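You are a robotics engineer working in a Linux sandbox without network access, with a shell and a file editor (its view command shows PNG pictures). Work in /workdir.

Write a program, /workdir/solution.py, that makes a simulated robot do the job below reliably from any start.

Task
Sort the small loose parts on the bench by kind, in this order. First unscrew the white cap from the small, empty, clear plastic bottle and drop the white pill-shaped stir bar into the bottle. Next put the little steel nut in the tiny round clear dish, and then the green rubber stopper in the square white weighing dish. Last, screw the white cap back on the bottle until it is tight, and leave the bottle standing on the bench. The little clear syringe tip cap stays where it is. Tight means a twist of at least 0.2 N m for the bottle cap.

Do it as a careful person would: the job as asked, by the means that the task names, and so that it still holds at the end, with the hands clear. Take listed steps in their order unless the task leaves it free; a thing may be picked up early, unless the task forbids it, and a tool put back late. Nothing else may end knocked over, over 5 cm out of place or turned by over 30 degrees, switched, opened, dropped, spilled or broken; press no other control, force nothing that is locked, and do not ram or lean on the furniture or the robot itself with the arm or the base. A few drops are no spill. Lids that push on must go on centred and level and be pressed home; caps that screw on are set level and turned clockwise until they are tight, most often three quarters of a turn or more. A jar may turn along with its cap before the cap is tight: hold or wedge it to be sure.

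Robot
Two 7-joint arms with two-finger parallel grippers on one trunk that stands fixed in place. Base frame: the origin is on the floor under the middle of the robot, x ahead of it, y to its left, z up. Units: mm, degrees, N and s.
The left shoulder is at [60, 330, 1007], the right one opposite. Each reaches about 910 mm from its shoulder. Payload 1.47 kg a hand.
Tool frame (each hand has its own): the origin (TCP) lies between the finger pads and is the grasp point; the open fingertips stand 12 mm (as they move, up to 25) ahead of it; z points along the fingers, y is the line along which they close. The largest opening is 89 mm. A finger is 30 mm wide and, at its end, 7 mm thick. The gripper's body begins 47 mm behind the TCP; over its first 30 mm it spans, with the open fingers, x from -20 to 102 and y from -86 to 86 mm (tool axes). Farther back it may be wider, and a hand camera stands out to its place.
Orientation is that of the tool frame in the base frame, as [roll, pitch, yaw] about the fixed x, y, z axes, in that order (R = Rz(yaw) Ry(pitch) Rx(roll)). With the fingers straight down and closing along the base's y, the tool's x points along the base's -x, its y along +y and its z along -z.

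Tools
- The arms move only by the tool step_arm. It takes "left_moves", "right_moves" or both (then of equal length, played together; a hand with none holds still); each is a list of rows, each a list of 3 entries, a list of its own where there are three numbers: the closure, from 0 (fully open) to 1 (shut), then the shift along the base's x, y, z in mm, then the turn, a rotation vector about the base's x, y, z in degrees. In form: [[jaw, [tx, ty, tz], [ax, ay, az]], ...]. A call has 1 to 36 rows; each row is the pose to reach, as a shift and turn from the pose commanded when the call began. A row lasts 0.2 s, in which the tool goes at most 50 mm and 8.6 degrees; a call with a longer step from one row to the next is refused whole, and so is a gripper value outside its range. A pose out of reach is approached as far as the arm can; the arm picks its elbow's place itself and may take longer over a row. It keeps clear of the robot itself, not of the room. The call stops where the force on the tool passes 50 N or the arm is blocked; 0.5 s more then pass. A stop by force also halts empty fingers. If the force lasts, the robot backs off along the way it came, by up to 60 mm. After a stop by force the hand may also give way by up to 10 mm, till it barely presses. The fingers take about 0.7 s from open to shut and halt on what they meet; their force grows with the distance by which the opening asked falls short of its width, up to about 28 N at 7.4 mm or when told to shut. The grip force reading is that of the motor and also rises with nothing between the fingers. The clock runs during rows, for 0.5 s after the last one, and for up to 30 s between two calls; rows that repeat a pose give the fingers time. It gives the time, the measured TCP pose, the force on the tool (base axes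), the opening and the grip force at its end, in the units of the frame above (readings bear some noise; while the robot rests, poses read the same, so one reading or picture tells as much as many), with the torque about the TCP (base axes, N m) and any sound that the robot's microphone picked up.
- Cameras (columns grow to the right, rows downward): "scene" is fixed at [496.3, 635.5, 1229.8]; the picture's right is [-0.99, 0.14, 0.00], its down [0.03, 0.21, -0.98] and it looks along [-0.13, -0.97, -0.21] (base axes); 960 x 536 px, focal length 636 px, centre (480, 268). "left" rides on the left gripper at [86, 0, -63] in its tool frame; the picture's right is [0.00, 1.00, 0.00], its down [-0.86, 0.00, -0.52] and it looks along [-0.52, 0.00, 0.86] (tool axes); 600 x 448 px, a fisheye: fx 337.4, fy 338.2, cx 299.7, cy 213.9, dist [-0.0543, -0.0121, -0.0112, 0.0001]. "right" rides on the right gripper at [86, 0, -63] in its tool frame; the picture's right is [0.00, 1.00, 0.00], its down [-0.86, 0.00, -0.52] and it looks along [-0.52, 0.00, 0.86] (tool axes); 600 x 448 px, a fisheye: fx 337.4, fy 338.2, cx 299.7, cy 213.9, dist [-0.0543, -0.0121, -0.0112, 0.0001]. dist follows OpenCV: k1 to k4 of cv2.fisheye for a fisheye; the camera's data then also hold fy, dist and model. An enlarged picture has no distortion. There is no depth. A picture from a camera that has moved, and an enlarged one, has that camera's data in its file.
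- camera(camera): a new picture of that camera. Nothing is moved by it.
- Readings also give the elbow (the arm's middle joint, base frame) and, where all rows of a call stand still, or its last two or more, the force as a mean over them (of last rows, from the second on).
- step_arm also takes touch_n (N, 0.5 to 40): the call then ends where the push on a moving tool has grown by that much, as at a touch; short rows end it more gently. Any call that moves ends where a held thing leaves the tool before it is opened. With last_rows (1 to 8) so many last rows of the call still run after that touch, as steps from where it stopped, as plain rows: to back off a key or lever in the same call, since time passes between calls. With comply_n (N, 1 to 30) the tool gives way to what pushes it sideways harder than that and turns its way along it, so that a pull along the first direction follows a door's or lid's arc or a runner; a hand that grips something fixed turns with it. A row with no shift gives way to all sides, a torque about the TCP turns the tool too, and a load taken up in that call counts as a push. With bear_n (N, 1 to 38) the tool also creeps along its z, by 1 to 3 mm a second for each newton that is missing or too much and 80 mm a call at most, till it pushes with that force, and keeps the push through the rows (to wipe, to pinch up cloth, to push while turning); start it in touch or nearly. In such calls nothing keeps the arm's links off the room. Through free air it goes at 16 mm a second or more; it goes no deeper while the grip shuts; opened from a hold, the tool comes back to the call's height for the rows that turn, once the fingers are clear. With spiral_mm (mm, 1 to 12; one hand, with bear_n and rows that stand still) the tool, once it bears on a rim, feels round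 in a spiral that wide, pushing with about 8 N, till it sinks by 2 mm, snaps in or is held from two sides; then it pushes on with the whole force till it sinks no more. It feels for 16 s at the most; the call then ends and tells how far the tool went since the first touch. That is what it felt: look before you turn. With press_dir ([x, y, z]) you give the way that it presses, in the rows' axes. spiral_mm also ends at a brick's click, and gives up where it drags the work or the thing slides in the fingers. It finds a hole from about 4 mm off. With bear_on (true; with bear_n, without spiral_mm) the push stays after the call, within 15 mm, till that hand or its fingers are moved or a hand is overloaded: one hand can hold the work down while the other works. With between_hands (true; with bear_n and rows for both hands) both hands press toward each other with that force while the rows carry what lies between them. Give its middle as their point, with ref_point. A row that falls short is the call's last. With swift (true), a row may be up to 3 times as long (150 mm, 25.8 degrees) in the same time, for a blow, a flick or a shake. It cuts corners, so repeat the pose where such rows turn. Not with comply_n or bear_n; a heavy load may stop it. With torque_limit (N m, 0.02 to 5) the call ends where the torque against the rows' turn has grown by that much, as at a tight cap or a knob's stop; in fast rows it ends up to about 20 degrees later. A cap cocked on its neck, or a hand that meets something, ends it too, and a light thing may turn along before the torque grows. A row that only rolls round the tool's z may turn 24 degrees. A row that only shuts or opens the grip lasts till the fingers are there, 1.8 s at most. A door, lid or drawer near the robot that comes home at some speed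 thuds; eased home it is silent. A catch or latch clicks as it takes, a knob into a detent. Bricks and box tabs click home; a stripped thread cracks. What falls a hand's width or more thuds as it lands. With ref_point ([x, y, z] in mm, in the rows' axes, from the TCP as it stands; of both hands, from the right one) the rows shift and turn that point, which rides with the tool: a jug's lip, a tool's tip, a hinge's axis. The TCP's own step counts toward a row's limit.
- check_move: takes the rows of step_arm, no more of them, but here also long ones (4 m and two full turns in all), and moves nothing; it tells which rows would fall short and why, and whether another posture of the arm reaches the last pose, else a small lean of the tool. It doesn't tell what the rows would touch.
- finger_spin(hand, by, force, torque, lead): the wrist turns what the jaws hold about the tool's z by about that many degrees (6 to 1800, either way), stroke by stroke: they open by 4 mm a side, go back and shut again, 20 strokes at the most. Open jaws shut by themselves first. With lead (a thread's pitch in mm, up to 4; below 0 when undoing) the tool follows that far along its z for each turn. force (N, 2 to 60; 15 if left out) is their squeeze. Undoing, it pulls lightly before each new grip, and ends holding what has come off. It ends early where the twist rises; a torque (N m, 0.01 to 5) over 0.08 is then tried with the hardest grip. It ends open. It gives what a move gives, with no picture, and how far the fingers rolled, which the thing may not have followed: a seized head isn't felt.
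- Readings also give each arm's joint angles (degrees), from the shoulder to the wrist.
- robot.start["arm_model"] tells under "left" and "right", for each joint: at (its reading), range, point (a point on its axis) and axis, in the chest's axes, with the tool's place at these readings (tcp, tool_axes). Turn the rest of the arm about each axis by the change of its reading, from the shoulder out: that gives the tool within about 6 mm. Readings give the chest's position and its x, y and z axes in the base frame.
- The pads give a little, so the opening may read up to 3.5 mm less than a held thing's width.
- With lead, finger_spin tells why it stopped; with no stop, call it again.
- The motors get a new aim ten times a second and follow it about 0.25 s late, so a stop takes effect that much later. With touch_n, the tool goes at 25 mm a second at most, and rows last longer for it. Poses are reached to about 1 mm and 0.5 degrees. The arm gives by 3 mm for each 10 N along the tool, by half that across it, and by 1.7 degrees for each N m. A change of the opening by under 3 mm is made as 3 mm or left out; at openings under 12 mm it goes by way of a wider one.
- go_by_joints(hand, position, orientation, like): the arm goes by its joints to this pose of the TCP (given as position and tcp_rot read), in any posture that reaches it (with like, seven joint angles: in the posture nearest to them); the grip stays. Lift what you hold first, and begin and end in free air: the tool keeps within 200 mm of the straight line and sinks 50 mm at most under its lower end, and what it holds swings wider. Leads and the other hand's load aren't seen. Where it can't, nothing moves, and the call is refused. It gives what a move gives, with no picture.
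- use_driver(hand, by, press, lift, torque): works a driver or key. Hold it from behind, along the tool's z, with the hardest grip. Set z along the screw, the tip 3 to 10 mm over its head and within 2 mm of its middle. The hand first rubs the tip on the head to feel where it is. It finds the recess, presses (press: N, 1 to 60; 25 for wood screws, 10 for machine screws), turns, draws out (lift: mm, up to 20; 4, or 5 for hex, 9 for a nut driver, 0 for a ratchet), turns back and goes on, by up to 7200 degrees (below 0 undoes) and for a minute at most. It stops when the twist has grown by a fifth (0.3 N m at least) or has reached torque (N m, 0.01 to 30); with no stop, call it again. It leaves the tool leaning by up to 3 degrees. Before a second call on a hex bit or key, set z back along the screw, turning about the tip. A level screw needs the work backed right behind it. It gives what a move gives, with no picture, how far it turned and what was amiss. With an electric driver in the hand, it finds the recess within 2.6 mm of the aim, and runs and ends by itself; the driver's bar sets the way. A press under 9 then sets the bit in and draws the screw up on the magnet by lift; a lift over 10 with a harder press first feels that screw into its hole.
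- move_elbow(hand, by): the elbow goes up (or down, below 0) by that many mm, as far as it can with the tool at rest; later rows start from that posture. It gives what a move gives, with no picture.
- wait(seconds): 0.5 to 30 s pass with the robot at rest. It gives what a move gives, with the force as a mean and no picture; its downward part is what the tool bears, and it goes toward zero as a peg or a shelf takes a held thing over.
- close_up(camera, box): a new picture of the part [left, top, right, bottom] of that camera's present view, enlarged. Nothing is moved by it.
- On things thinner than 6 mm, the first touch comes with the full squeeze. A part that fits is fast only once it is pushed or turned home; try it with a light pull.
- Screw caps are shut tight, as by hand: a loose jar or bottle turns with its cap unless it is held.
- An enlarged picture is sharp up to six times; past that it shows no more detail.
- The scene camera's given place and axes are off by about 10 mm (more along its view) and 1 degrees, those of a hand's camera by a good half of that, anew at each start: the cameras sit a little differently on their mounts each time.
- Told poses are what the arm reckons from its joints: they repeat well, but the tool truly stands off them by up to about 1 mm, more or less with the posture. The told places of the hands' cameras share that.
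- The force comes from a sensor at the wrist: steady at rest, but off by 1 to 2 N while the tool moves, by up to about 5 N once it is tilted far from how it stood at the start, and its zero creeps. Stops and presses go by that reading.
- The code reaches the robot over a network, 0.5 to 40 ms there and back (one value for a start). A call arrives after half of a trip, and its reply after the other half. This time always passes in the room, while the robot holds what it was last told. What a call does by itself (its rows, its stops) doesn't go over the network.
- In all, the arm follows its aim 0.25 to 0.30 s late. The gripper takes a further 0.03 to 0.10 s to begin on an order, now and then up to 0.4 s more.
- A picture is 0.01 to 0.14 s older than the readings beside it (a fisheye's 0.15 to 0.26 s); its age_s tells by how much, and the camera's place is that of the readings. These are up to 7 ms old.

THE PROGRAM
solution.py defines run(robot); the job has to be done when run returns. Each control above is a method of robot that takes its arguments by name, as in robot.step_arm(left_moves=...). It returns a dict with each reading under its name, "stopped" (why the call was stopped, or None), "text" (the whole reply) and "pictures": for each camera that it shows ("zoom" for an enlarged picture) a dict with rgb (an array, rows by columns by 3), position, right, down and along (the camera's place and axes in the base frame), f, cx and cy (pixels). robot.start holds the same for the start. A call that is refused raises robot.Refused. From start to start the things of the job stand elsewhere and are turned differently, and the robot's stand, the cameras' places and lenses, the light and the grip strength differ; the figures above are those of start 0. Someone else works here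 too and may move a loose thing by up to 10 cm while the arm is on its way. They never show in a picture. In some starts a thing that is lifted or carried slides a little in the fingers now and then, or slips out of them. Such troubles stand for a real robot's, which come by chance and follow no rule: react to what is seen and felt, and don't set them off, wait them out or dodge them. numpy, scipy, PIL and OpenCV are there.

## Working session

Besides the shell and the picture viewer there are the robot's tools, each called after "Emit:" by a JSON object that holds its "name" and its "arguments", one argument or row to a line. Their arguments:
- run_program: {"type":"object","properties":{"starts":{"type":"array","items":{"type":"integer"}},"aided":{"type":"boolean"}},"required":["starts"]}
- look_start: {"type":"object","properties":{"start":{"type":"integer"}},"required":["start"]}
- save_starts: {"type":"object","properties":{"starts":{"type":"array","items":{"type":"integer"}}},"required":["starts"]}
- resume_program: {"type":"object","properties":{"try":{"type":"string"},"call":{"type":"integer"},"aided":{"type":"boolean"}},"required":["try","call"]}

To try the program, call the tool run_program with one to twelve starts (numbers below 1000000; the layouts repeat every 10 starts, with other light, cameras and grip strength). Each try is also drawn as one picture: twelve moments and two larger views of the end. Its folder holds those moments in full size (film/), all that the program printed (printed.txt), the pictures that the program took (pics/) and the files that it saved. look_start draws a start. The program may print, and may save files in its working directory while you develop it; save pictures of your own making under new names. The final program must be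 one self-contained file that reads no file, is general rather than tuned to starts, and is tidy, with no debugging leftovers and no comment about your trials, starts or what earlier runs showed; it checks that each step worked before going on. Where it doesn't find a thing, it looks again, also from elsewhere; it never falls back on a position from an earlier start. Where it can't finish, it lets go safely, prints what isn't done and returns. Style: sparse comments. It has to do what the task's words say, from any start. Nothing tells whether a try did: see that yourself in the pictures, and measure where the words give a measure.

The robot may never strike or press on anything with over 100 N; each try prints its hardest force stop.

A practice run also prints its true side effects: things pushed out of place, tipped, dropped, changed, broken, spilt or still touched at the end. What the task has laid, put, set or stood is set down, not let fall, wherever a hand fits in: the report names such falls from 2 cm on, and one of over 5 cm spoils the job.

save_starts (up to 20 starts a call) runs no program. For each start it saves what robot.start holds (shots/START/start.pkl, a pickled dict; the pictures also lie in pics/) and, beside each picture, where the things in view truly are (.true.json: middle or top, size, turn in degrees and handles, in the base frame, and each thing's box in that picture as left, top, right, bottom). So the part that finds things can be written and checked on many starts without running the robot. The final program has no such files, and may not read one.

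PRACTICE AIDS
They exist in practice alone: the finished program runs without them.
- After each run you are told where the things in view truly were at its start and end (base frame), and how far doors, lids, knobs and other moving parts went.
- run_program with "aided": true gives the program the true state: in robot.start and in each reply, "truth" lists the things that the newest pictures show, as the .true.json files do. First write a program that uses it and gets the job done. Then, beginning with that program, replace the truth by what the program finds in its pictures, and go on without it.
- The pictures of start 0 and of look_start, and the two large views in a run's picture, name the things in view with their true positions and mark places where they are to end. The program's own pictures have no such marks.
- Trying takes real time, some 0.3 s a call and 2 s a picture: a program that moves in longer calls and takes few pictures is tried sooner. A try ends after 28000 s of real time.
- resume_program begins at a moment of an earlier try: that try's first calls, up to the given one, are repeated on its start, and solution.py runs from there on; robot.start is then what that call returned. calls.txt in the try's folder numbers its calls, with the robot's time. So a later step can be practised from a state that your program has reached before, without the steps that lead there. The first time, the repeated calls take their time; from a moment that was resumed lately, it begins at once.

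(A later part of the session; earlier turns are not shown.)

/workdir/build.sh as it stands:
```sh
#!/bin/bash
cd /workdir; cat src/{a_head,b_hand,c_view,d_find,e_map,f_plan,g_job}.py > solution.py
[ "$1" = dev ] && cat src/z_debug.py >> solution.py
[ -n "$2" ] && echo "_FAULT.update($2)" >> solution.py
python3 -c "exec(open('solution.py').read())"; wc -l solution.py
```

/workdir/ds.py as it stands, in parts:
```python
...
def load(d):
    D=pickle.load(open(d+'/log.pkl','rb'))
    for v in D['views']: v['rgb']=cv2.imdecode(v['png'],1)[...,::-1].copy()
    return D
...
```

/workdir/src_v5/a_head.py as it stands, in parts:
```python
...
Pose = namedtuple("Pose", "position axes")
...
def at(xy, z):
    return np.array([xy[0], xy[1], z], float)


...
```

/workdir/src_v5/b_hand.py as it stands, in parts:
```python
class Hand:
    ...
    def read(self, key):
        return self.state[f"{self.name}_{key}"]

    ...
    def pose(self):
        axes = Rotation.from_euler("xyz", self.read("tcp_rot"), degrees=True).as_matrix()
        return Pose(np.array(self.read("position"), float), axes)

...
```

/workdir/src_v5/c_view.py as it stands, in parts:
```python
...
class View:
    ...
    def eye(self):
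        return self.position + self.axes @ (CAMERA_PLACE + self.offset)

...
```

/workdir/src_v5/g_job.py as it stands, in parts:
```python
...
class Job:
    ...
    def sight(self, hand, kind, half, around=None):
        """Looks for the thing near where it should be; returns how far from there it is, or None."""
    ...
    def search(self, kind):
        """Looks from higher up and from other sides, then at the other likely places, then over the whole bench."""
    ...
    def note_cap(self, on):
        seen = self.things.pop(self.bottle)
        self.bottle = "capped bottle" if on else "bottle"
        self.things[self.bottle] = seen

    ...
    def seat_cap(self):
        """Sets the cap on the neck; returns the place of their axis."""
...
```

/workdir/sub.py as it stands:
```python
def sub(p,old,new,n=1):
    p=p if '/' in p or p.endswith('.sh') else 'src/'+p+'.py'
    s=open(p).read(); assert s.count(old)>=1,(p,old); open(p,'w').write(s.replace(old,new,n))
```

Emit:
{"name": "run_program", "arguments": {
  "starts": [240,241,242,243,244,245,246,247,248,249]
}}

```text
start 240: the program ran to its end; ended at 325 s after 197 calls; force stops 0; side effects: none; picture: runs/034_start240/film.png
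truly, at the start (base frame, mm): plastic bottle middle [449.0, -271.0, 954.0], turned 160.0 degrees; magnetic stir bar middle [540.0, -90.0, 904.0], turned -4.0 degrees; steel nut middle [561.0, 76.0, 902.0], turned 168.0 degrees; small clear dish middle [500.0, 31.0, 903.0], turned -115.0 degrees; rubber stopper middle [597.0, -102.0, 918.0], turned 109.0 degrees; weighing dish middle [511.0, -171.0, 913.0], turned -82.0 degrees; bottle cap middle [449.0, -271.0, 1002.0], turned 160.0 degrees; syringe tip cap middle [540.0, 128.0, 908.0], turned -90.0 degrees; tube cap middle [491.0, 310.0, 993.0], turned -110.0 degrees
truly, at the end (base frame, mm): plastic bottle middle [451.0, -270.0, 954.0], turned 161.0 degrees; magnetic stir bar middle [445.0, -271.0, 913.0], turned -75.0 degrees; steel nut middle [499.0, 29.0, 906.0], turned 166.0 degrees; small clear dish middle [500.0, 31.0, 903.0], turned -115.0 degrees; rubber stopper middle [511.0, -170.0, 922.0], turned 109.0 degrees; weighing dish middle [511.0, -171.0, 913.0], turned -82.0 degrees; tube cap middle [491.0, 310.0, 993.0], turned -110.0 degrees; sample tube middle [491.0, 310.0, 948.0], turned -110.0 degrees; glass beaker middle [558.0, 363.0, 945.0], turned -115.0 degrees; bottle cap middle [451.0, -270.0, 1002.0], turned 167.0 degrees; tweezers arm middle [465.0, -580.0, 905.0], turned to -0.0 degrees (shut 0.0, open 3.0); tweezers middle [465.0, -588.0, 901.0], turned -92.0 degrees; rate key middle [664.0, 293.0, 945.0], slid to -0.0 (shut 0.0, open 2.0); volume key middle [664.0, 269.0, 945.0], slid to -0.0 (shut 0.0, open 2.0); stop key middle [664.0, 245.0, 945.0], slid to -0.0 (shut 0.0, open 2.0); run key middle [664.0, 221.0, 945.0], slid to -0.0 (shut 0.0, open 2.0)
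truly, parts that move: tweezers arm turns from 0 (shut) to 3 (open) degrees: -0 at the start, -0 to -0 on the way, -0 at the end; rate key slides from 0 (shut) to 2 (open) mm: -0 at the start, -0 to -0 on the way, -0 at the end; volume key slides from 0 (shut) to 2 (open) mm: -0 at the start, -0 to -0 on the way, -0 at the end; stop key slides from 0 (shut) to 2 (open) mm: -0 at the start, -0 to -0 on the way, -0 at the end; run key slides from 0 (shut) to 2 (open) mm: -0 at the start, -0 to -0 on the way, -0 at the end; microtube lid turns from 0 (shut) to 130 (open) degrees: -0 at the start, -0 to -0 on the way, -0 at the end; microtube lid turns from 0 (shut) to 130 (open) degrees: -0 at the start, -0 to -0 on the way, -0 at the end; microtube lid turns from 0 (shut) to 130 (open) degrees: -0 at the start, -0 to -0 on the way, -0 at the end
All done.

start 241: the program ran to its end; ended at 362 s after 197 calls; force stops 0; side effects: none; picture: runs/034_start241/film.png
truly, at the start (base frame, mm): plastic bottle middle [591.0, -176.0, 954.0], turned -67.0 degrees; magnetic stir bar middle [492.0, 177.0, 904.0], turned -110.0 degrees; steel nut middle [476.0, 334.0, 902.0], turned -66.0 degrees; small clear dish middle [489.0, -194.0, 903.0], turned 52.0 degrees; rubber stopper middle [477.0, -118.0, 918.0], turned 153.0 degrees; weighing dish middle [514.0, -293.0, 913.0], turned 99.0 degrees; tube cap middle [491.0, 260.0, 993.0], turned -110.0 degrees; sample tube middle [491.0, 260.0, 948.0], turned -110.0 degrees; syringe tip cap middle [540.0, 78.0, 908.0], turned -90.0 degrees; bottle cap middle [591.0, -176.0, 1002.0], turned -67.0 degrees
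truly, at the end (base frame, mm): plastic bottle middle [589.0, -176.0, 954.0], turned -67.0 degrees; magnetic stir bar middle [582.0, -178.0, 908.0], turned -164.0 degrees; steel nut middle [489.0, -193.0, 906.0], turned 17.0 degrees; small clear dish middle [489.0, -194.0, 903.0], turned 52.0 degrees; rubber stopper middle [514.0, -293.0, 922.0], turned 153.0 degrees; weighing dish middle [514.0, -293.0, 913.0], turned 99.0 degrees; tube cap middle [491.0, 260.0, 993.0], turned -110.0 degrees; sample tube middle [491.0, 260.0, 948.0], turned -110.0 degrees; glass beaker middle [558.0, 313.0, 945.0], turned -115.0 degrees; tweezers arm middle [465.0, -630.0, 905.0], turned to -0.0 degrees (shut 0.0, open 3.0); tweezers middle [465.0, -638.0, 901.0], turned -93.0 degrees; rate key middle [664.0, 243.0, 945.0], slid to -0.0 (shut 0.0, open 2.0); measuring cup middle [692.0, 455.0, 919.0], turned -90.0 degrees; volume key middle [664.0, 219.0, 945.0], slid to -0.0 (shut 0.0, open 2.0); stop key middle [664.0, 195.0, 945.0], slid to -0.0 (shut 0.0, open 2.0); z key middle [648.0, -535.0, 918.0], slid to -0.0 (shut 0.0, open 1.0)
truly, parts that move: tweezers arm turns from 0 (shut) to 3 (open) degrees: -0 at the start, -0 to -0 on the way, -0 at the end; rate key slides from 0 (shut) to 2 (open) mm: -0 at the start, -0 to -0 on the way, -0 at the end; volume key slides from 0 (shut) to 2 (open) mm: -0 at the start, -0 to -0 on the way, -0 at the end; stop key slides from 0 (shut) to 2 (open) mm: -0 at the start, -0 to -0 on the way, -0 at the end; z key slides from 0 (shut) to 1 (open) mm: -0 at the start, -0 to -0 on the way, -0 at the end; microtube lid turns from 0 (shut) to 130 (open) degrees: -0 at the start, -0 to -0 on the way, -0 at the end; microtube lid turns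 from 0 (shut) to 130 (open) degrees: -0 at the start, -0 to -0 on the way, -0 at the end; microtube lid turns from 0 (shut) to 130 (open) degrees: -0 at the start, -0 to -0 on the way, -0 at the end
All done.

start 242: the program ran to its end; ended at 351 s after 196 calls; force stops 0; side effects: none; picture: runs/034_start242/film.png
truly, at the start (base frame, mm): plastic bottle middle [604.0, -112.0, 954.0], turned -5.0 degrees; magnetic stir bar middle [439.0, 166.0, 904.0], turned 100.0 degrees; steel nut middle [418.0, 68.0, 902.0], turned -178.0 degrees; small clear dish middle [575.0, 42.0, 903.0], turned 86.0 degrees; rubber stopper middle [574.0, -21.0, 918.0], turned 108.0 degrees; weighing dish middle [581.0, -223.0, 913.0], turned 13.0 degrees; bottle cap middle [604.0, -112.0, 1002.0], turned -5.0 degrees; microtube lid middle [712.0, -198.0, 1009.0], turned to -0.0 degrees (shut 0.0, open 130.0); tube cap middle [491.0, 310.0, 993.0], turned -110.0 degrees; microtube lid middle [713.0, -218.0, 1009.0], turned to -0.0 degrees (shut 0.0, open 130.0); microtube middle [712.0, -198.0, 989.0], turned -12.0 degrees; microtube lid middle [715.0, -238.0, 1009.0], turned to -0.0 degrees (shut 0.0, open 130.0); microtube middle [713.0, -218.0, 989.0], turned -5.0 degrees; microtube lid middle [729.0, -197.0, 1009.0], turned to -0.0 degrees (shut 0.0, open 130.0); microtube middle [715.0, -238.0, 989.0], turned 2.0 degrees; microtube lid middle [730.0, -217.0, 1009.0], turned to -0.0 degrees (shut 0.0, open 130.0)
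truly, at the end (base frame, mm): plastic bottle middle [604.0, -112.0, 954.0], turned -5.0 degrees; magnetic stir bar middle [600.0, -96.0, 908.0], turned 89.0 degrees; steel nut middle [574.0, 42.0, 906.0], turned 170.0 degrees; small clear dish middle [575.0, 42.0, 903.0], turned 86.0 degrees; rubber stopper middle [580.0, -223.0, 922.0], turned 128.0 degrees; weighing dish middle [581.0, -223.0, 913.0], turned 13.0 degrees; tube cap middle [491.0, 310.0, 993.0], turned -110.0 degrees; sample tube middle [491.0, 310.0, 948.0], turned -110.0 degrees; glass beaker middle [558.0, 363.0, 945.0], turned -115.0 degrees; tweezers arm middle [465.0, -580.0, 905.0], turned to -0.0 degrees (shut 0.0, open 3.0); tweezers middle [465.0, -588.0, 901.0], turned -93.0 degrees; rate key middle [664.0, 293.0, 945.0], slid to -0.0 (shut 0.0, open 2.0); volume key middle [664.0, 269.0, 945.0], slid to -0.0 (shut 0.0, open 2.0); stop key middle [664.0, 245.0, 945.0], slid to -0.0 (shut 0.0, open 2.0); run key middle [664.0, 221.0, 945.0], slid to -0.0 (shut 0.0, open 2.0); syringe tip cap middle [540.0, 128.0, 908.0], turned -90.0 degrees
truly, parts that move: microtube lid turns from 0 (shut) to 130 (open) degrees: -0 at the start, -0 to -0 on the way, -0 at the end; microtube lid turns from 0 (shut) to 130 (open) degrees: -0 at the start, -0 to -0 on the way, -0 at the end; microtube lid turns from 0 (shut) to 130 (open) degrees: -0 at the start, -0 to -0 on the way, -0 at the end; microtube lid turns from 0 (shut) to 130 (open) degrees: -0 at the start, -0 to -0 on the way, -0 at the end; microtube lid turns from 0 (shut) to 130 (open) degrees: -0 at the start, -0 to -0 on the way, -0 at the end; tweezers arm turns from 0 (shut) to 3 (open) degrees: -0 at the start, -0 to -0 on the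 way, -0 at the end; rate key slides from 0 (shut) to 2 (open) mm: -0 at the start, -0 to -0 on the way, -0 at the end; volume key slides from 0 (shut) to 2 (open) mm: -0 at the start, -0 to -0 on the way, -0 at the end
All done.

start 243: the program ran to its end; ended at 406 s after 224 calls; force stops 0; side effects: none; picture: runs/034_start243/film.png
truly, at the start (base frame, mm): plastic bottle middle [480.0, -59.0, 954.0], turned 93.0 degrees; magnetic stir bar middle [534.0, 220.0, 904.0], turned 160.0 degrees; steel nut middle [536.0, 408.0, 902.0], turned 62.0 degrees; small clear dish middle [656.0, -34.0, 903.0], turned -123.0 degrees; rubber stopper middle [542.0, 12.0, 918.0], turned -29.0 degrees; weighing dish middle [568.0, -172.0, 913.0], turned 92.0 degrees; bottle cap middle [480.0, -59.0, 1002.0], turned 93.0 degrees; tube cap middle [541.0, 310.0, 993.0], turned -110.0 degrees; sample tube middle [541.0, 310.0, 948.0], turned -110.0 degrees; syringe tip cap middle [590.0, 128.0, 908.0], turned -90.0 degrees
truly, at the end (base frame, mm): plastic bottle middle [481.0, -60.0, 954.0], turned 92.0 degrees; magnetic stir bar middle [469.0, -58.0, 908.0], turned -9.0 degrees; steel nut middle [658.0, -34.0, 906.0], turned -146.0 degrees; small clear dish middle [656.0, -34.0, 903.0], turned -123.0 degrees; rubber stopper middle [567.0, -172.0, 922.0], turned -29.0 degrees; weighing dish middle [568.0, -172.0, 913.0], turned 92.0 degrees; tube cap middle [541.0, 310.0, 993.0], turned -110.0 degrees; sample tube middle [541.0, 310.0, 948.0], turned -110.0 degrees; glass beaker middle [608.0, 363.0, 945.0], turned -115.0 degrees; tweezers arm middle [515.0, -580.0, 905.0], turned to -0.0 degrees (shut 0.0, open 3.0); tweezers middle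 [515.0, -588.0, 901.0], turned -93.0 degrees; rate key middle [714.0, 293.0, 945.0], slid to -0.0 (shut 0.0, open 2.0); volume key middle [714.0, 269.0, 945.0], slid to -0.0 (shut 0.0, open 2.0); stop key middle [714.0, 245.0, 945.0], slid to -0.0 (shut 0.0, open 2.0); syringe tip cap middle [590.0, 128.0, 908.0], turned -90.0 degrees; run key middle [714.0, 221.0, 945.0], slid to -0.0 (shut 0.0, open 2.0)
truly, parts that move: tweezers arm turns from 0 (shut) to 3 (open) degrees: -0 at the start, -0 to -0 on the way, -0 at the end; rate key slides from 0 (shut) to 2 (open) mm: -0 at the start, -0 to -0 on the way, -0 at the end; volume key slides from 0 (shut) to 2 (open) mm: -0 at the start, -0 to -0 on the way, -0 at the end; stop key slides from 0 (shut) to 2 (open) mm: -0 at the start, -0 to -0 on the way, -0 at the end; run key slides from 0 (shut) to 2 (open) mm: -0 at the start, -0 to -0 on the way, -0 at the end; microtube lid turns from 0 (shut) to 130 (open) degrees: -0 at the start, -0 to -0 on the way, -0 at the end; microtube lid turns from 0 (shut) to 130 (open) degrees: -0 at the start, -0 to -0 on the way, -0 at the end; microtube lid turns from 0 (shut) to 130 (open) degrees: -0 at the start, -0 to -0 on the way, -0 at the end
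the cap slipped out; trying again
All done.

start 244: the program ran to its end; ended at 338 s after 194 calls; force stops 0; side effects: none; picture: runs/034_start244/film.png
truly, at the start (base frame, mm): plastic bottle middle [548.0, -162.0, 954.0], turned -68.0 degrees; magnetic stir bar middle [722.0, 56.0, 904.0], turned -78.0 degrees; steel nut middle [532.0, 54.0, 902.0], turned 54.0 degrees; small clear dish middle [599.0, 64.0, 903.0], turned -92.0 degrees; rubber stopper middle [510.0, 128.0, 918.0], turned 144.0 degrees; weighing dish middle [686.0, -73.0, 913.0], turned 37.0 degrees; bottle cap middle [548.0, -162.0, 1002.0], turned -68.0 degrees
truly, at the end (base frame, mm): plastic bottle middle [549.0, -161.0, 954.0], turned -66.0 degrees; steel nut middle [599.0, 63.0, 906.0], turned 40.0 degrees; small clear dish middle [599.0, 64.0, 903.0], turned -92.0 degrees; rubber stopper middle [686.0, -73.0, 922.0], turned -176.0 degrees; weighing dish middle [686.0, -73.0, 913.0], turned 37.0 degrees; tube cap middle [541.0, 360.0, 993.0], turned -110.0 degrees; sample tube middle [541.0, 360.0, 948.0], turned -110.0 degrees; glass beaker middle [608.0, 413.0, 945.0], turned -115.0 degrees; tweezers arm middle [515.0, -530.0, 905.0], turned to -0.0 degrees (shut 0.0, open 3.0); tweezers middle [515.0, -538.0, 901.0], turned -92.0 degrees; syringe tip cap middle [590.0, 178.0, 908.0], turned -90.0 degrees; volume key middle [714.0, 319.0, 945.0], slid to -0.0 (shut 0.0, open 2.0); stop key middle [714.0, 295.0, 945.0], slid to -0.0 (shut 0.0, open 2.0); run key middle [714.0, 271.0, 945.0], slid to -0.0 (shut 0.0, open 2.0); space key middle [681.0, -520.0, 918.0], slid to -0.0 (shut 0.0, open 1.0); bottle cap middle [549.0, -161.0, 1002.0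], turned -172.0 degrees
truly, parts that move: tweezers arm turns from 0 (shut) to 3 (open) degrees: -0 at the start, -0 to -0 on the way, -0 at the end; rate key slides from 0 (shut) to 2 (open) mm: -0 at the start, -0 to -0 on the way, -0 at the end; volume key slides from 0 (shut) to 2 (open) mm: -0 at the start, -0 to -0 on the way, -0 at the end; stop key slides from 0 (shut) to 2 (open) mm: -0 at the start, -0 to -0 on the way, -0 at the end; run key slides from 0 (shut) to 2 (open) mm: -0 at the start, -0 to -0 on the way, -0 at the end; microtube lid turns from 0 (shut) to 130 (open) degrees: -0 at the start, -0 to -0 on the way, -0 at the end; microtube lid turns from 0 (shut) to 130 (open) degrees: -0 at the start, -0 to -0 on the way, -0 at the end; microtube lid turns from 0 (shut) to 130 (open) degrees: -0 at the start, -0 to -0 on the way, -0 at the end
All done.

start 245: the program ran to its end; ended at 444 s after 250 calls; force stops 0; side effects: none; picture: runs/034_start245/film.png
truly, at the start (base frame, mm): plastic bottle middle [635.0, -88.0, 954.0], turned 116.0 degrees; magnetic stir bar middle [527.0, 165.0, 904.0], turned 48.0 degrees; steel nut middle [482.0, 245.0, 902.0], turned 57.0 degrees; small clear dish middle [506.0, -11.0, 903.0], turned -82.0 degrees; rubber stopper middle [497.0, -193.0, 918.0], turned 61.0 degrees; weighing dish middle [493.0, -360.0, 913.0], turned -104.0 degrees; tube cap middle [541.0, 310.0, 993.0], turned -110.0 degrees; bottle cap middle [635.0, -88.0, 1002.0], turned 116.0 degrees; syringe tip cap middle [590.0, 128.0, 908.0], turned -90.0 degrees; sample tube middle [541.0, 310.0, 948.0], turned -110.0 degrees; glass beaker middle [608.0, 363.0, 945.0], turned -115.0 degrees; run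 key middle [714.0, 221.0, 945.0], slid to -0.0 (shut 0.0, open 2.0); stop key middle [714.0, 245.0, 945.0], slid to -0.0 (shut 0.0, open 2.0)
truly, at the end (base frame, mm): plastic bottle middle [632.0, -86.0, 954.0], turned 132.0 degrees; magnetic stir bar middle [621.0, -95.0, 913.0], turned -69.0 degrees; steel nut middle [505.0, -12.0, 906.0], turned 55.0 degrees; small clear dish middle [506.0, -11.0, 903.0], turned -82.0 degrees; rubber stopper middle [493.0, -360.0, 922.0], turned 61.0 degrees; weighing dish middle [493.0, -360.0, 913.0], turned -104.0 degrees; tube cap middle [541.0, 310.0, 993.0], turned -110.0 degrees; sample tube middle [541.0, 310.0, 948.0], turned -110.0 degrees; glass beaker middle [608.0, 363.0, 945.0], turned -115.0 degrees; tweezers arm middle [515.0, -580.0, 905.0], turned to -0.0 degrees (shut 0.0, open 3.0); tweezers middle [515.0, -588.0, 901.0], turned -93.0 degrees; volume key middle [714.0, 269.0, 945.0], slid to -0.0 (shut 0.0, open 2.0); syringe tip cap middle [590.0, 128.0, 908.0], turned -90.0 degrees; stop key middle [714.0, 245.0, 945.0], slid to -0.0 (shut 0.0, open 2.0); run key middle [714.0, 221.0, 945.0], slid to -0.0 (shut 0.0, open 2.0); measuring cup middle [742.0, 505.0, 919.0], turned -90.0 degrees
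truly, parts that move: run key slides from 0 (shut) to 2 (open) mm: -0 at the start, -0 to -0 on the way, -0 at the end; stop key slides from 0 (shut) to 2 (open) mm: -0 at the start, -0 to -0 on the way, -0 at the end; tweezers arm turns from 0 (shut) to 3 (open) degrees: -0 at the start, -0 to -0 on the way, -0 at the end; rate key slides from 0 (shut) to 2 (open) mm: -0 at the start, -0 to -0 on the way, -0 at the end; volume key slides from 0 (shut) to 2 (open) mm: -0 at the start, -0 to -0 on the way, -0 at the end; microtube lid turns from 0 (shut) to 130 (open) degrees: -0 at the start, -0 to -0 on the way, -0 at the end; microtube lid turns from 0 (shut) to 130 (open) degrees: -0 at the start, -0 to -0 on the way, -0 at the end; microtube lid turns from 0 (shut) to 130 (open) degrees: -0 at the start, -0 to -0 on the way, -0 at the end
the right hand fell short; trying again
All done.

start 246: the program ran to its end; ended at 336 s after 195 calls; force stops 0; side effects: none; picture: runs/034_start246/film.png
truly, at the start (base frame, mm): plastic bottle middle [553.0, -168.0, 954.0], turned 103.0 degrees; magnetic stir bar middle [649.0, 78.0, 904.0], turned 109.0 degrees; steel nut middle [527.0, 176.0, 902.0], turned -176.0 degrees; small clear dish middle [671.0, -99.0, 903.0], turned 75.0 degrees; rubber stopper middle [505.0, 9.0, 918.0], turned 150.0 degrees; weighing dish middle [558.0, -294.0, 913.0], turned -127.0 degrees; tube cap middle [541.0, 310.0, 993.0], turned -110.0 degrees; bottle cap middle [553.0, -168.0, 1002.0], turned 103.0 degrees; syringe tip cap middle [590.0, 128.0, 908.0], turned -90.0 degrees; sample tube middle [541.0, 310.0, 948.0], turned -110.0 degrees; run key middle [714.0, 221.0, 945.0], slid to -0.0 (shut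 0.0, open 2.0); glass beaker middle [608.0, 363.0, 945.0], turned -115.0 degrees; stop key middle [714.0, 245.0, 945.0], slid to -0.0 (shut 0.0, open 2.0)
truly, at the end (base frame, mm): plastic bottle middle [555.0, -167.0, 954.0], turned 104.0 degrees; magnetic stir bar middle [538.0, -169.0, 908.0], turned 15.0 degrees; steel nut middle [671.0, -98.0, 906.0], turned -164.0 degrees; small clear dish middle [671.0, -99.0, 903.0], turned 75.0 degrees; rubber stopper middle [558.0, -293.0, 922.0], turned 150.0 degrees; weighing dish middle [558.0, -294.0, 913.0], turned -127.0 degrees; tube cap middle [541.0, 310.0, 993.0], turned -110.0 degrees; sample tube middle [541.0, 310.0, 948.0], turned -110.0 degrees; glass beaker middle [608.0, 363.0, 945.0], turned -115.0 degrees; tweezers arm middle [515.0, -580.0, 905.0], turned to -0.0 degrees (shut 0.0, open 3.0); tweezers middle [515.0, -588.0, 901.0], turned -93.0 degrees; rate key middle [714.0, 293.0, 945.0], slid to -0.0 (shut 0.0, open 2.0); volume key middle [714.0, 269.0, 945.0], slid to -0.0 (shut 0.0, open 2.0); stop key middle [714.0, 245.0, 945.0], slid to -0.0 (shut 0.0, open 2.0); syringe tip cap middle [590.0, 128.0, 908.0], turned -90.0 degrees; run key middle [714.0, 221.0, 945.0], slid to -0.0 (shut 0.0, open 2.0)
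truly, parts that move: run key slides from 0 (shut) to 2 (open) mm: -0 at the start, -0 to -0 on the way, -0 at the end; stop key slides from 0 (shut) to 2 (open) mm: -0 at the start, -0 to -0 on the way, -0 at the end; tweezers arm turns from 0 (shut) to 3 (open) degrees: -0 at the start, -0 to -0 on the way, -0 at the end; rate key slides from 0 (shut) to 2 (open) mm: -0 at the start, -0 to -0 on the way, -0 at the end; volume key slides from 0 (shut) to 2 (open) mm: -0 at the start, -0 to -0 on the way, -0 at the end; microtube lid turns from 0 (shut) to 130 (open) degrees: -0 at the start, -0 to -0 on the way, -0 at the end; microtube lid turns from 0 (shut) to 130 (open) degrees: -0 at the start, -0 to -0 on the way, -0 at the end; microtube lid turns from 0 (shut) to 130 (open) degrees: -0 at the start, -0 to -0 on the way, -0 at the end
All done.

start 247: the program ran to its end; ended at 317 s after 193 calls; force stops 0; side effects: none; picture: runs/034_start247/film.png
truly, at the start (base frame, mm): plastic bottle middle [479.0, -129.0, 954.0], turned -168.0 degrees; magnetic stir bar middle [561.0, 181.0, 904.0], turned -129.0 degrees; steel nut middle [494.0, 98.0, 902.0], turned 111.0 degrees; small clear dish middle [523.0, -32.0, 903.0], turned -56.0 degrees; rubber stopper middle [536.0, 42.0, 918.0], turned 129.0 degrees; weighing dish middle [675.0, -142.0, 913.0], turned 106.0 degrees; bottle cap middle [479.0, -129.0, 1002.0], turned -168.0 degrees; tube cap middle [541.0, 310.0, 993.0], turned -110.0 degrees; sample tube middle [541.0, 310.0, 948.0], turned -110.0 degrees
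truly, at the end (base frame, mm): plastic bottle middle [480.0, -130.0, 954.0], turned -169.0 degrees; steel nut middle [524.0, -32.0, 906.0], turned 102.0 degrees; small clear dish middle [523.0, -32.0, 903.0], turned -56.0 degrees; rubber stopper middle [675.0, -143.0, 922.0], turned 159.0 degrees; weighing dish middle [675.0, -142.0, 913.0], turned 106.0 degrees; tube cap middle [541.0, 310.0, 993.0], turned -110.0 degrees; sample tube middle [541.0, 310.0, 948.0], turned -110.0 degrees; glass beaker middle [608.0, 363.0, 945.0], turned -115.0 degrees; tweezers arm middle [515.0, -580.0, 905.0], turned to -0.0 degrees (shut 0.0, open 3.0); tweezers middle [515.0, -588.0, 901.0], turned -93.0 degrees; rate key middle [714.0, 293.0, 945.0], slid to -0.0 (shut 0.0, open 2.0); volume key middle [714.0, 269.0, 945.0], slid to -0.0 (shut 0.0, open 2.0); stop key middle [714.0, 245.0, 945.0], slid to -0.0 (shut 0.0, open 2.0); syringe tip cap middle [590.0, 128.0, 908.0], turned -90.0 degrees; run key middle [714.0, 221.0, 945.0], slid to -0.0 (shut 0.0, open 2.0); bottle cap middle [480.0, -130.0, 1002.0], turned -150.0 degrees
truly, parts that move: tweezers arm turns from 0 (shut) to 3 (open) degrees: -0 at the start, -0 to -0 on the way, -0 at the end; rate key slides from 0 (shut) to 2 (open) mm: -0 at the start, -0 to -0 on the way, -0 at the end; volume key slides from 0 (shut) to 2 (open) mm: -0 at the start, -0 to -0 on the way, -0 at the end; stop key slides from 0 (shut) to 2 (open) mm: -0 at the start, -0 to -0 on the way, -0 at the end; run key slides from 0 (shut) to 2 (open) mm: -0 at the start, -0 to -0 on the way, -0 at the end; microtube lid turns from 0 (shut) to 130 (open) degrees: -0 at the start, -0 to -0 on the way, -0 at the end; microtube lid turns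 from 0 (shut) to 130 (open) degrees: -0 at the start, -0 to -0 on the way, -0 at the end; microtube lid turns from 0 (shut) to 130 (open) degrees: -0 at the start, -0 to -0 on the way, -0 at the end
All done.

start 248: the program ran to its end; ended at 350 s after 195 calls; force stops 0; side effects: none; picture: runs/034_start248/film.png
truly, at the start (base frame, mm): plastic bottle middle [494.0, -125.0, 954.0], turned -171.0 degrees; magnetic stir bar middle [489.0, 150.0, 904.0], turned -12.0 degrees; steel nut middle [615.0, 392.0, 902.0], turned -58.0 degrees; small clear dish middle [612.0, 7.0, 903.0], turned -160.0 degrees; rubber stopper middle [646.0, -52.0, 918.0], turned 114.0 degrees; weighing dish middle [510.0, -271.0, 913.0], turned 60.0 degrees; tube cap middle [541.0, 260.0, 993.0], turned -110.0 degrees; sample tube middle [541.0, 260.0, 948.0], turned -110.0 degrees; bottle cap middle [494.0, -125.0, 1002.0], turned -171.0 degrees; syringe tip cap middle [590.0, 78.0, 908.0], turned -90.0 degrees; glass beaker middle [608.0, 313.0, 945.0], turned -115.0 degrees; run key middle [714.0, 171.0, 945.0], slid to -0.0 (shut 0.0, open 2.0); stop key middle [714.0, 195.0, 945.0], slid to -0.0 (shut 0.0, open 2.0)
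truly, at the end (base frame, mm): plastic bottle middle [494.0, -127.0, 954.0], turned -172.0 degrees; magnetic stir bar middle [483.0, -138.0, 908.0], turned -139.0 degrees; steel nut middle [612.0, 7.0, 906.0], turned -147.0 degrees; small clear dish middle [612.0, 7.0, 903.0], turned -160.0 degrees; rubber stopper middle [509.0, -272.0, 922.0], turned 93.0 degrees; weighing dish middle [510.0, -271.0, 913.0], turned 60.0 degrees; tube cap middle [541.0, 260.0, 993.0], turned -110.0 degrees; sample tube middle [541.0, 260.0, 948.0], turned -110.0 degrees; glass beaker middle [608.0, 313.0, 945.0], turned -115.0 degrees; tweezers arm middle [515.0, -630.0, 905.0], turned to -0.0 degrees (shut 0.0, open 3.0); tweezers middle [515.0, -638.0, 901.0], turned -93.0 degrees; rate key middle [714.0, 243.0, 945.0], slid to -0.0 (shut 0.0, open 2.0); volume key middle [714.0, 219.0, 945.0], slid to -0.0 (shut 0.0, open 2.0); measuring cup middle [742.0, 455.0, 919.0], turned -90.0 degrees; stop key middle [714.0, 195.0, 945.0], slid to -0.0 (shut 0.0, open 2.0); bottle cap middle [494.0, -127.0, 1002.0], turned -167.0 degrees
truly, parts that move: run key slides from 0 (shut) to 2 (open) mm: -0 at the start, -0 to -0 on the way, -0 at the end; stop key slides from 0 (shut) to 2 (open) mm: -0 at the start, -0 to -0 on the way, -0 at the end; tweezers arm turns from 0 (shut) to 3 (open) degrees: -0 at the start, -0 to -0 on the way, -0 at the end; rate key slides from 0 (shut) to 2 (open) mm: -0 at the start, -0 to -0 on the way, -0 at the end; volume key slides from 0 (shut) to 2 (open) mm: -0 at the start, -0 to -0 on the way, -0 at the end; microtube lid turns from 0 (shut) to 130 (open) degrees: -0 at the start, -0 to -0 on the way, -0 at the end; microtube lid turns from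 0 (shut) to 130 (open) degrees: -0 at the start, -0 to -0 on the way, -0 at the end; microtube lid turns from 0 (shut) to 130 (open) degrees: -0 at the start, -0 to -0 on the way, -0 at the end
All done.

start 249: the program ran to its end; ended at 352 s after 195 calls; force stops 0; side effects: none; picture: runs/034_start249/film.png
truly, at the start (base frame, mm): plastic bottle middle [434.0, -252.0, 954.0], turned 175.0 degrees; magnetic stir bar middle [581.0, -19.0, 904.0], turned -152.0 degrees; steel nut middle [479.0, 464.0, 902.0], turned -92.0 degrees; small clear dish middle [537.0, 93.0, 903.0], turned -115.0 degrees; rubber stopper middle [444.0, 26.0, 918.0], turned -32.0 degrees; weighing dish middle [587.0, -199.0, 913.0], turned 97.0 degrees; bottle cap middle [434.0, -252.0, 1002.0], turned 175.0 degrees; tube cap middle [491.0, 360.0, 993.0], turned -110.0 degrees
truly, at the end (base frame, mm): plastic bottle middle [432.0, -253.0, 954.0], turned 174.0 degrees; magnetic stir bar middle [418.0, -254.0, 908.0], turned -171.0 degrees; steel nut middle [538.0, 95.0, 906.0], turned -171.0 degrees; small clear dish middle [537.0, 93.0, 903.0], turned -115.0 degrees; rubber stopper middle [585.0, -199.0, 922.0], turned -32.0 degrees; weighing dish middle [587.0, -199.0, 913.0], turned 98.0 degrees; tube cap middle [491.0, 360.0, 993.0], turned -110.0 degrees; sample tube middle [491.0, 360.0, 948.0], turned -110.0 degrees; glass beaker middle [558.0, 413.0, 945.0], turned -115.0 degrees; tweezers arm middle [465.0, -530.0, 905.0], turned to -0.0 degrees (shut 0.0, open 3.0); tweezers middle [465.0, -538.0, 901.0], turned -93.0 degrees; bottle cap middle [432.0, -253.0, 1002.0], turned -91.0 degrees; rate key middle [664.0, 343.0, 945.0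], slid to -0.0 (shut 0.0, open 2.0); volume key middle [664.0, 319.0, 945.0], slid to -0.0 (shut 0.0, open 2.0); stop key middle [664.0, 295.0, 945.0], slid to -0.0 (shut 0.0, open 2.0); syringe tip cap middle [540.0, 178.0, 908.0], turned -90.0 degrees
truly, parts that move: tweezers arm turns from 0 (shut) to 3 (open) degrees: -0 at the start, -0 to -0 on the way, -0 at the end; rate key slides from 0 (shut) to 2 (open) mm: -0 at the start, -0 to -0 on the way, -0 at the end; volume key slides from 0 (shut) to 2 (open) mm: -0 at the start, -0 to -0 on the way, -0 at the end; stop key slides from 0 (shut) to 2 (open) mm: -0 at the start, -0 to -0 on the way, -0 at the end; microtube lid turns from 0 (shut) to 130 (open) degrees: -0 at the start, -0 to -0 on the way, -0 at the end; microtube lid turns from 0 (shut) to 130 (open) degrees: -0 at the start, -0 to -0 on the way, -0 at the end; microtube lid turns from 0 (shut) to 130 (open) degrees: -0 at the start, -0 to -0 on the way, -0 at the end; microtube lid turns from 0 (shut) to 130 (open) degrees: -0 at the start, -0 to -0 on the way, -0 at the end
All done.
```

```bash
cd /workdir && ls runs/034_start244/pics | tail -30 | tr '\n' ' '; cat runs/034_start244/pics/$(ls runs/034_start244/pics | grep json | tail -1) | head -c 600; echo; head -c 1500 runs/034_start245/calls.txt | tail -3; python3 - <<'EOF'
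import cv2,glob,numpy as np
rows=[]
for s in range(240,250):
    P=sorted(glob.glob(f'/workdir/runs/034_start{s}/pics/*zoom*.png'))
    print(s,len(P),end='; ')
EOF
```

```text
104_zoom.json 104_zoom.png 108_zoom.json 108_zoom.png 116_zoom.json 116_zoom.png 123_zoom.json 123_zoom.png 127_zoom.json 127_zoom.png 131_zoom.json 131_zoom.png 135_zoom.json 135_zoom.png 141_zoom.json 141_zoom.png 149_zoom.json 149_zoom.png 153_zoom.json 153_zoom.png 159_zoom.json 159_zoom.png 166_zoom.json 166_zoom.png 170_zoom.json 170_zoom.png 176_zoom.json 176_zoom.png 224_zoom.json 224_zoom.png {"position": [548.2, -160.1, 1181.3], "right": [0.3342, -0.9425, 0.0019], "down": [-0.9374, -0.3321, 0.1052], "along": [-0.0986, -0.037, -0.9945], "f": 605.2, "cx": 297.8, "cy": 413.0, "age_s": 0.175}
77 151.6 s close_up
78 154.0 s step_arm
79 155.2 s step_a240 34; 241 33; 242 34; 243 38; 244 33; 245 35; 246 33; 247 34; 248 33; 249 33; 
```

View /workdir/runs/034_start245/film.png

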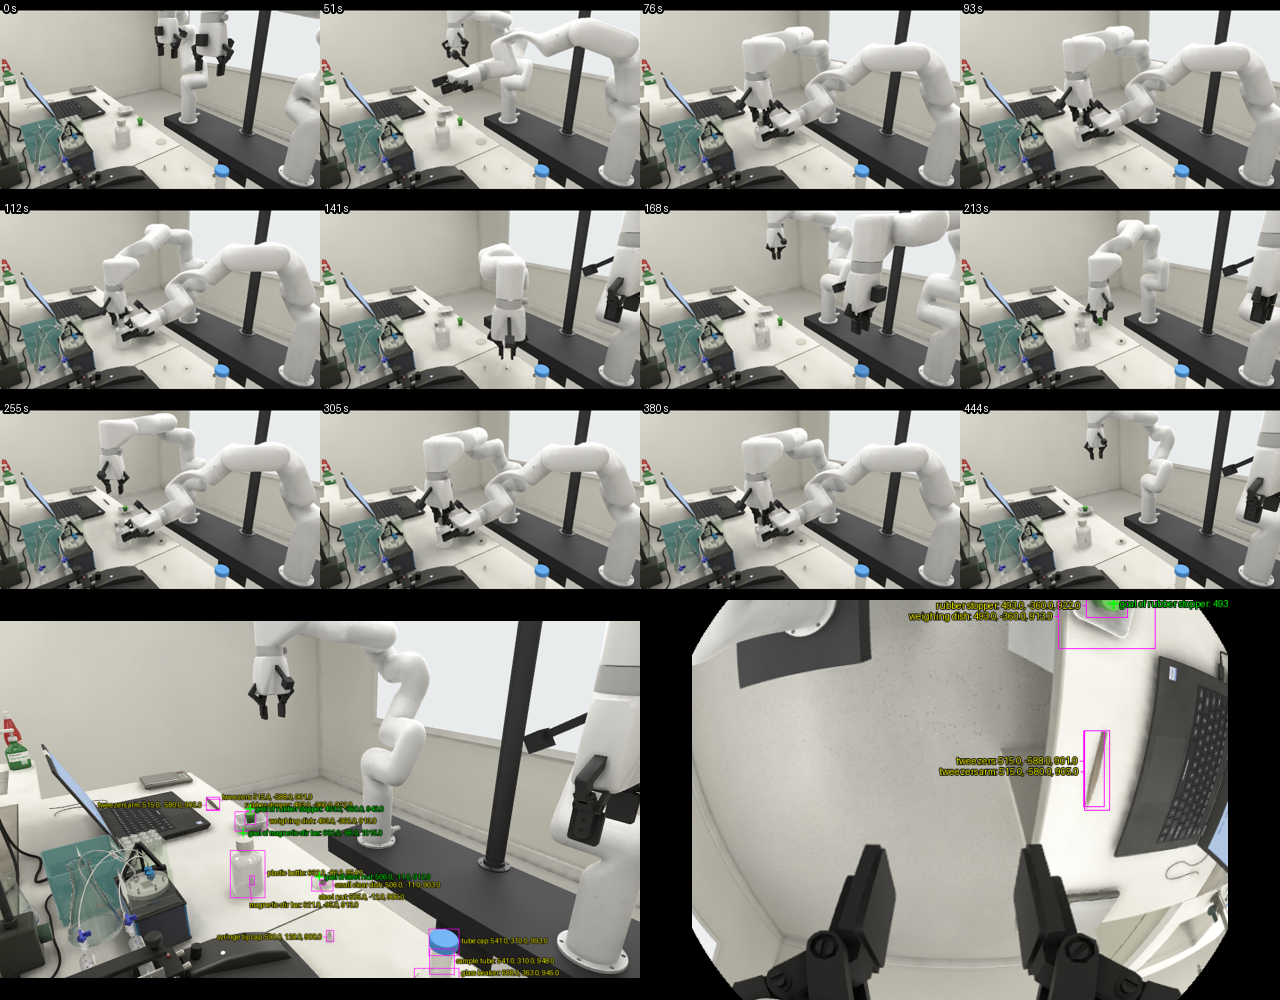

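```bash
cd /workdir && grep -n -B22 -A6 'fell short' runs/020_start125/trace.txt | cut -c1-190; sed -n '160,215p' runs/034_start245/calls.txt | awk '{printf "%s:%s:%s ", $1,$2,substr($4,1,2)}'
```

```text
171-        ~ bottle cap [636.0, -87.0, 1005.0] yaw 110.0 tilt 0
172-    156 t290.5 st r [643.9, -87.1, 1020.0] az23 ln0 g43.9 F[0.2, -0.4, -0.6] Tz0.0   
173-    157 t291.7 st r [643.6, -84.7, 1020.8] az24 ln0 g32.9 F[-1.2, 2.0, -0.6] Tz-0.03   
174-    158 t293.9 st r [644.3, -89.2, 1020.0] az-35 ln0 g32.9 F[-3.3, -3.2, 4.4] Tz0.06 {'bear_n': 4, 'torque_limit': 0.15}  
175-        ~ plastic bottle [638.0, -85.0, 955.0] yaw 116.0 tilt 0
176-        ~ magnetic stir bar [626.0, -88.0, 908.0] yaw -168.0 tilt 178
177-        ~ bottle cap [638.0, -85.0, 1004.0] yaw 50.0 tilt 0
178-    159 t296.4 st r [643.3, -91.1, 1020.0] az-35 ln0 g43.9 F[0.4, -0.3, -0.5] Tz0.0   
179-        ~ plastic bottle [636.0, -87.0, 955.0] yaw 116.0 tilt 0
180-        ~ magnetic stir bar [624.0, -90.0, 908.0] yaw -169.0 tilt 178
181-        ~ bottle cap [636.0, -87.0, 1004.0] yaw 50.0 tilt 0
182-    160 t298.8 st r [641.4, -81.2, 1020.3] az24 ln0 g43.9 F[0.5, -0.1, -0.5] Tz0.01   
183-    161 t300.1 st r [642.5, -82.8, 1020.6] az24 ln0 g32.9 F[1.9, -2.6, -0.9] Tz0.05   
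184-    162 t302.3 st r [643.0, -86.3, 1020.2] az-36 ln1 g32.9 F[1.9, -7.0, 3.1] Tz0.06 {'bear_n': 4, 'torque_limit': 0.15}  
185-        ~ plastic bottle [637.0, -83.0, 955.0] yaw 116.0 tilt 1
186-        ~ magnetic stir bar [625.0, -86.0, 908.0] yaw -168.0 tilt 177
187-        ~ bottle cap [637.0, -82.0, 1004.0] yaw 7.0 tilt 1
188-    163 t304.4 st r [643.3, -88.1, 1020.1] az-36 ln0 g43.9 F[0.2, -0.1, -0.9] Tz0.01   
189-        ~ plastic bottle [636.0, -87.0, 955.0] yaw 116.0 tilt 0
190-        ~ magnetic stir bar [624.0, -90.0, 908.0] yaw -169.0 tilt 178
191-        ~ bottle cap [636.0, -87.0, 1004.0] yaw 7.0 tilt 0
192-    164 t306.8 st r [640.1, -78.9, 1020.0] az25 ln0 g43.9 F[0.1, -1.1, -1.3] Tz-0.01   
193:!!! the right hand fell short
194-recover()
195-    165 t308.2 st r [641.1, -78.6, 1084.9] az24 ln0 g43.9 F[0.3, -0.2, -1.2] Tz0.0   
196-screw_on()
197-take_cap_off()
198-hold_bottle(capped)
199-over_bottle(capped)
160:288.6:st 161:289.7:wa 162:289.7:cl 163:293.0:st 164:294.1:st 165:295.1:st 166:296.3:st 167:298.7:st 168:299.9:st 169:301.4:st 170:302.6:st 171:304.8:st 172:306.0:st 173:307.3:st 174:308.5:st 175:310.7:st 176:311.9:st 177:313.6:st 178:315.0:st 179:317.1:st 180:318.3:st 181:320.7:st 182:322.4:st 183:324.6:st 184:325.8:st 185:327.1:st 186:328.3:st 187:330.5:st 188:331.6:st 189:332.8:st 190:335.2:st 191:336.6:st 192:338.8:st 193:339.9:st 194:341.5:st 195:343.2:st 196:345.4:st 197:346.5:st 198:347.6:st 199:350.0:st 200:351.2:st 201:353.4:st 202:354.6:st 203:356.1:st 204:357.3:st 205:359.5:st 206:361.0:st 207:363.0:st 208:364.0:wa 209:364.0:cl 210:365.4:st 211:367.0:st 212:369.6:st 213:379.5:st 214:380.7:st 215:381.6:st 
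```

```bash
cd /workdir && ./build.sh dev
```

```text
1457 solution.py
```

Emit:
{"name": "run_program", "arguments": {
  "starts": [245]
}}

```text
start 245: the program ran to its end; ended at 324 s after 194 calls; force stops 0; side effects: none; picture: runs/035_start245/film.png
truly, at the start (base frame, mm): plastic bottle middle [635.0, -88.0, 954.0], turned 116.0 degrees; magnetic stir bar middle [527.0, 165.0, 904.0], turned 48.0 degrees; steel nut middle [482.0, 245.0, 902.0], turned 57.0 degrees; small clear dish middle [506.0, -11.0, 903.0], turned -82.0 degrees; rubber stopper middle [497.0, -193.0, 918.0], turned 61.0 degrees; weighing dish middle [493.0, -360.0, 913.0], turned -104.0 degrees; tube cap middle [541.0, 310.0, 993.0], turned -110.0 degrees; bottle cap middle [635.0, -88.0, 1002.0], turned 116.0 degrees; syringe tip cap middle [590.0, 128.0, 908.0], turned -90.0 degrees; sample tube middle [541.0, 310.0, 948.0], turned -110.0 degrees; glass beaker middle [608.0, 363.0, 945.0], turned -115.0 degrees; run key middle [714.0, 221.0, 945.0], slid to -0.0 (shut 0.0, open 2.0); stop key middle [714.0, 245.0, 945.0], slid to -0.0 (shut 0.0, open 2.0)
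truly, at the end (base frame, mm): plastic bottle middle [636.0, -87.0, 954.0], turned 116.0 degrees; magnetic stir bar middle [626.0, -77.0, 908.0], turned 96.0 degrees; steel nut middle [506.0, -10.0, 906.0], turned 55.0 degrees; small clear dish middle [506.0, -11.0, 903.0], turned -82.0 degrees; rubber stopper middle [493.0, -360.0, 922.0], turned 61.0 degrees; weighing dish middle [493.0, -360.0, 913.0], turned -104.0 degrees; tube cap middle [541.0, 310.0, 993.0], turned -110.0 degrees; sample tube middle [541.0, 310.0, 948.0], turned -110.0 degrees; glass beaker middle [608.0, 363.0, 945.0], turned -115.0 degrees; tweezers arm middle [515.0, -580.0, 905.0], turned to -0.0 degrees (shut 0.0, open 3.0); tweezers middle [515.0, -588.0, 901.0], turned -93.0 degrees; volume key middle [714.0, 269.0, 945.0], slid to -0.0 (shut 0.0, open 2.0); stop key middle [714.0, 245.0, 945.0], slid to -0.0 (shut 0.0, open 2.0); syringe tip cap middle [590.0, 128.0, 908.0], turned -90.0 degrees; run key middle [714.0, 221.0, 945.0], slid to -0.0 (shut 0.0, open 2.0); measuring cup middle [742.0, 505.0, 919.0], turned -90.0 degrees
truly, parts that move: run key slides from 0 (shut) to 2 (open) mm: -0 at the start, -0 to -0 on the way, -0 at the end; stop key slides from 0 (shut) to 2 (open) mm: -0 at the start, -0 to -0 on the way, -0 at the end; tweezers arm turns from 0 (shut) to 3 (open) degrees: -0 at the start, -0 to -0 on the way, -0 at the end; rate key slides from 0 (shut) to 2 (open) mm: -0 at the start, -0 to -0 on the way, -0 at the end; volume key slides from 0 (shut) to 2 (open) mm: -0 at the start, -0 to -0 on the way, -0 at the end; microtube lid turns from 0 (shut) to 130 (open) degrees: -0 at the start, -0 to -0 on the way, -0 at the end; microtube lid turns from 0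 (shut) to 130 (open) degrees: -0 at the start, -0 to -0 on the way, -0 at the end; microtube lid turns from 0 (shut) to 130 (open) degrees: -0 at the start, -0 to -0 on the way, -0 at the end
All done.
```

```bash
cd /workdir && cat > t25.py <<'EOF'
import glob,re,numpy as np
pos=lambda l:np.array(eval(re.search(r'\[[^\]]*\]',l).group(0)))[:2]
az=lambda l:float(re.search(r'az(-?\d+)',l).group(1))
A=[];B=[]
for f in sorted(glob.glob('runs/0[1-3]*_start*/trace.txt')):
    r=f.split('/')[1]
    if r<'014': continue
    T=[l for l in open(f).read().split('\n') if '~' not in l and 'SLID' not in l]
    idx=[i for i,l in enumerate(T) if 'sight(r,bottle) half 12' in l and 'moved' in l]
    S=[i for i,l in enumerate(T) if "'bear_n': 4" in l]
    if not idx or not S: continue
    i=max(k for k in idx if k<S[0]); vis=np.array([float(x) for x in re.search(r'\[([^\]]*)\]',T[i]).group(1).split()])
    m=re.search(r'err \[([^\]]*)\]',T[i]); err=np.array([float(x) for x in m.group(1).split()]) if m else None
    goal=pos(T[S[0]-4]); E=[]
    for k in S:
        if 'stopped' in T[k] or k+2>=len(T) or ' st r' not in T[k+2]: break
        p0,p1,p2,p3=pos(T[k-2]),pos(T[k]),pos(T[k+1]),pos(T[k+2])
        A.append([np.linalg.norm(p3-(p0+goal-p1)),np.linalg.norm(p3-(p2+goal-p1)),np.linalg.norm(p3-goal),np.linalg.norm(p2-p0)])
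        a0,a1=np.radians([az(T[k-1]),az(T[k])]); n=np.array([[-np.sin(a),np.cos(a)] for a in (a0,a1)])
        F0,F1=[np.array(eval(re.search(r'F(\[[^\]]*\])',T[q]).group(1)))[:2] for q in (k-1,k)]
        E.append((p1-pos(T[k-1]))+0.6*(F1-F0))
    if E:
        d=np.mean(E,0); t=np.radians(-60); R=np.array([[np.cos(t),-np.sin(t)],[np.sin(t),np.cos(t)]]); e=np.linalg.solve(R-np.eye(2),d)
        B.append([*(goal-vis),*e,*(err if err is not None else (np.nan,np.nan))])
A=np.array(A); big=A[:,3]>2
print(len(A),'commanded stays / follows / miss of goal: mean',A[:,:3].mean(0).round(2),'where pushed >2mm',big.sum(),A[big,:3].mean(0).round(2),'max',A[:,:3].max(0).round(1))
B=np.array(B); print(len(B),'axis-visual mean',B[:,:2].mean(0).round(1),B[:,:2].std(0).round(1),'ecc',B[:,2:4].mean(0).round(1),B[:,2:4].std(0).round(1))
for c in (0,1): print('fit',np.polyfit(B[:,c],B[:,2+c],1).round(2),np.corrcoef(B[:,c],B[:,2+c])[0,1].round(2))
k=~np.isnan(B[:,4]); print(k.sum(),'visual err',B[k,4:].mean(0).round(1),B[k,4:].std(0).round(1),'axis err',(B[k,4:]+B[k,:2]).mean(0).round(1),(B[k,4:]+B[k,:2]).std(0).round(1))
EOF
python3 t25.py
```

```text
258 commanded stays / follows / miss of goal: mean [37.2  37.79 37.65] where pushed >2mm 44 [28.72 30.71 30.04] max [640.2 640.  640.2]
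64 axis-visual mean [-5.9 35.9] [ 28.2 140.6] ecc [ 0.8 -0. ] [1.4 0.6]
fit [-0.    0.81] -0.05
fit [-0.   -0.01] -0.02
28 visual err [-0.1  0.3] [0.9 0.8] axis err [-14.8  82.7] [ 41.2 203.5]
```

```bash
cd /workdir && sed -i "s/    goal=pos(T\[S\[0\]-4\]); E=\[\]/    goal=pos(T[S[0]-2]); E=[]\n    if any(' st r' not in T[S[0]-q] for q in (1,2)) or np.linalg.norm(goal-vis)>12: continue/; s/' st r' not in T\[k+2\]: break/' st r' not in T[k+2] or np.linalg.norm(pos(T[k+2])-vis)>20 or np.linalg.norm(pos(T[k-2])-vis)>20: break/" t25.py && python3 t25.py
```

```text
258 commanded stays / follows / miss of goal: mean [1.03 1.57 1.4 ] where pushed >2mm 44 [1.21 3.05 2.4 ] max [ 7.9 10.8  9. ]
64 axis-visual mean [ 0.7 -0.2] [1.5 1.2] ecc [ 0.8 -0. ] [1.4 0.6]
fit [0.53 0.45] 0.6
fit [-0.11 -0.04] -0.2
28 visual err [-0.1  0.3] [0.9 0.8] axis err [0.4 0.2] [1.9 0.9]
```

```bash
cd /workdir && python3 - <<'EOF'
from sub import sub
sub('b_hand','''            goal = p[part[-1]]
            there = np.linalg.norm(goal.position - hand.pose.position) < 4
            hand.aim = goal if there and not reply["stopped"] and "bear_n" not in options else hand.pose
''','''            goal = p[part[-1]]
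            if "bear_n" in options:  # the tool has crept up or down
                goal = Pose(at(goal.position, hand.pose.position[2]), goal.axes)
            there = np.linalg.norm(goal.position - hand.pose.position) < 4
            hand.aim = goal if there and not reply["stopped"] and "spiral_mm" not in options else hand.pose
''')
sub('g_job','''        """Sets the cap on the neck; returns the place of their axis."""
''','''        """Sets the cap level on the neck, feeling round for it if it lands on the rim."""
''')
sub('g_job','''        self.note_cap(on=True)
        return (right.aim.position + axes @ load.middle)[:2]
''','''        self.note_cap(on=True)
''')
sub('g_job','''        xy = self.seat_cap()
        first, last''','''        self.seat_cap()
        xy = self.things[self.bottle].xy
        first, last''')
EOF
./build.sh dev
```

```text
1459 solution.py
```

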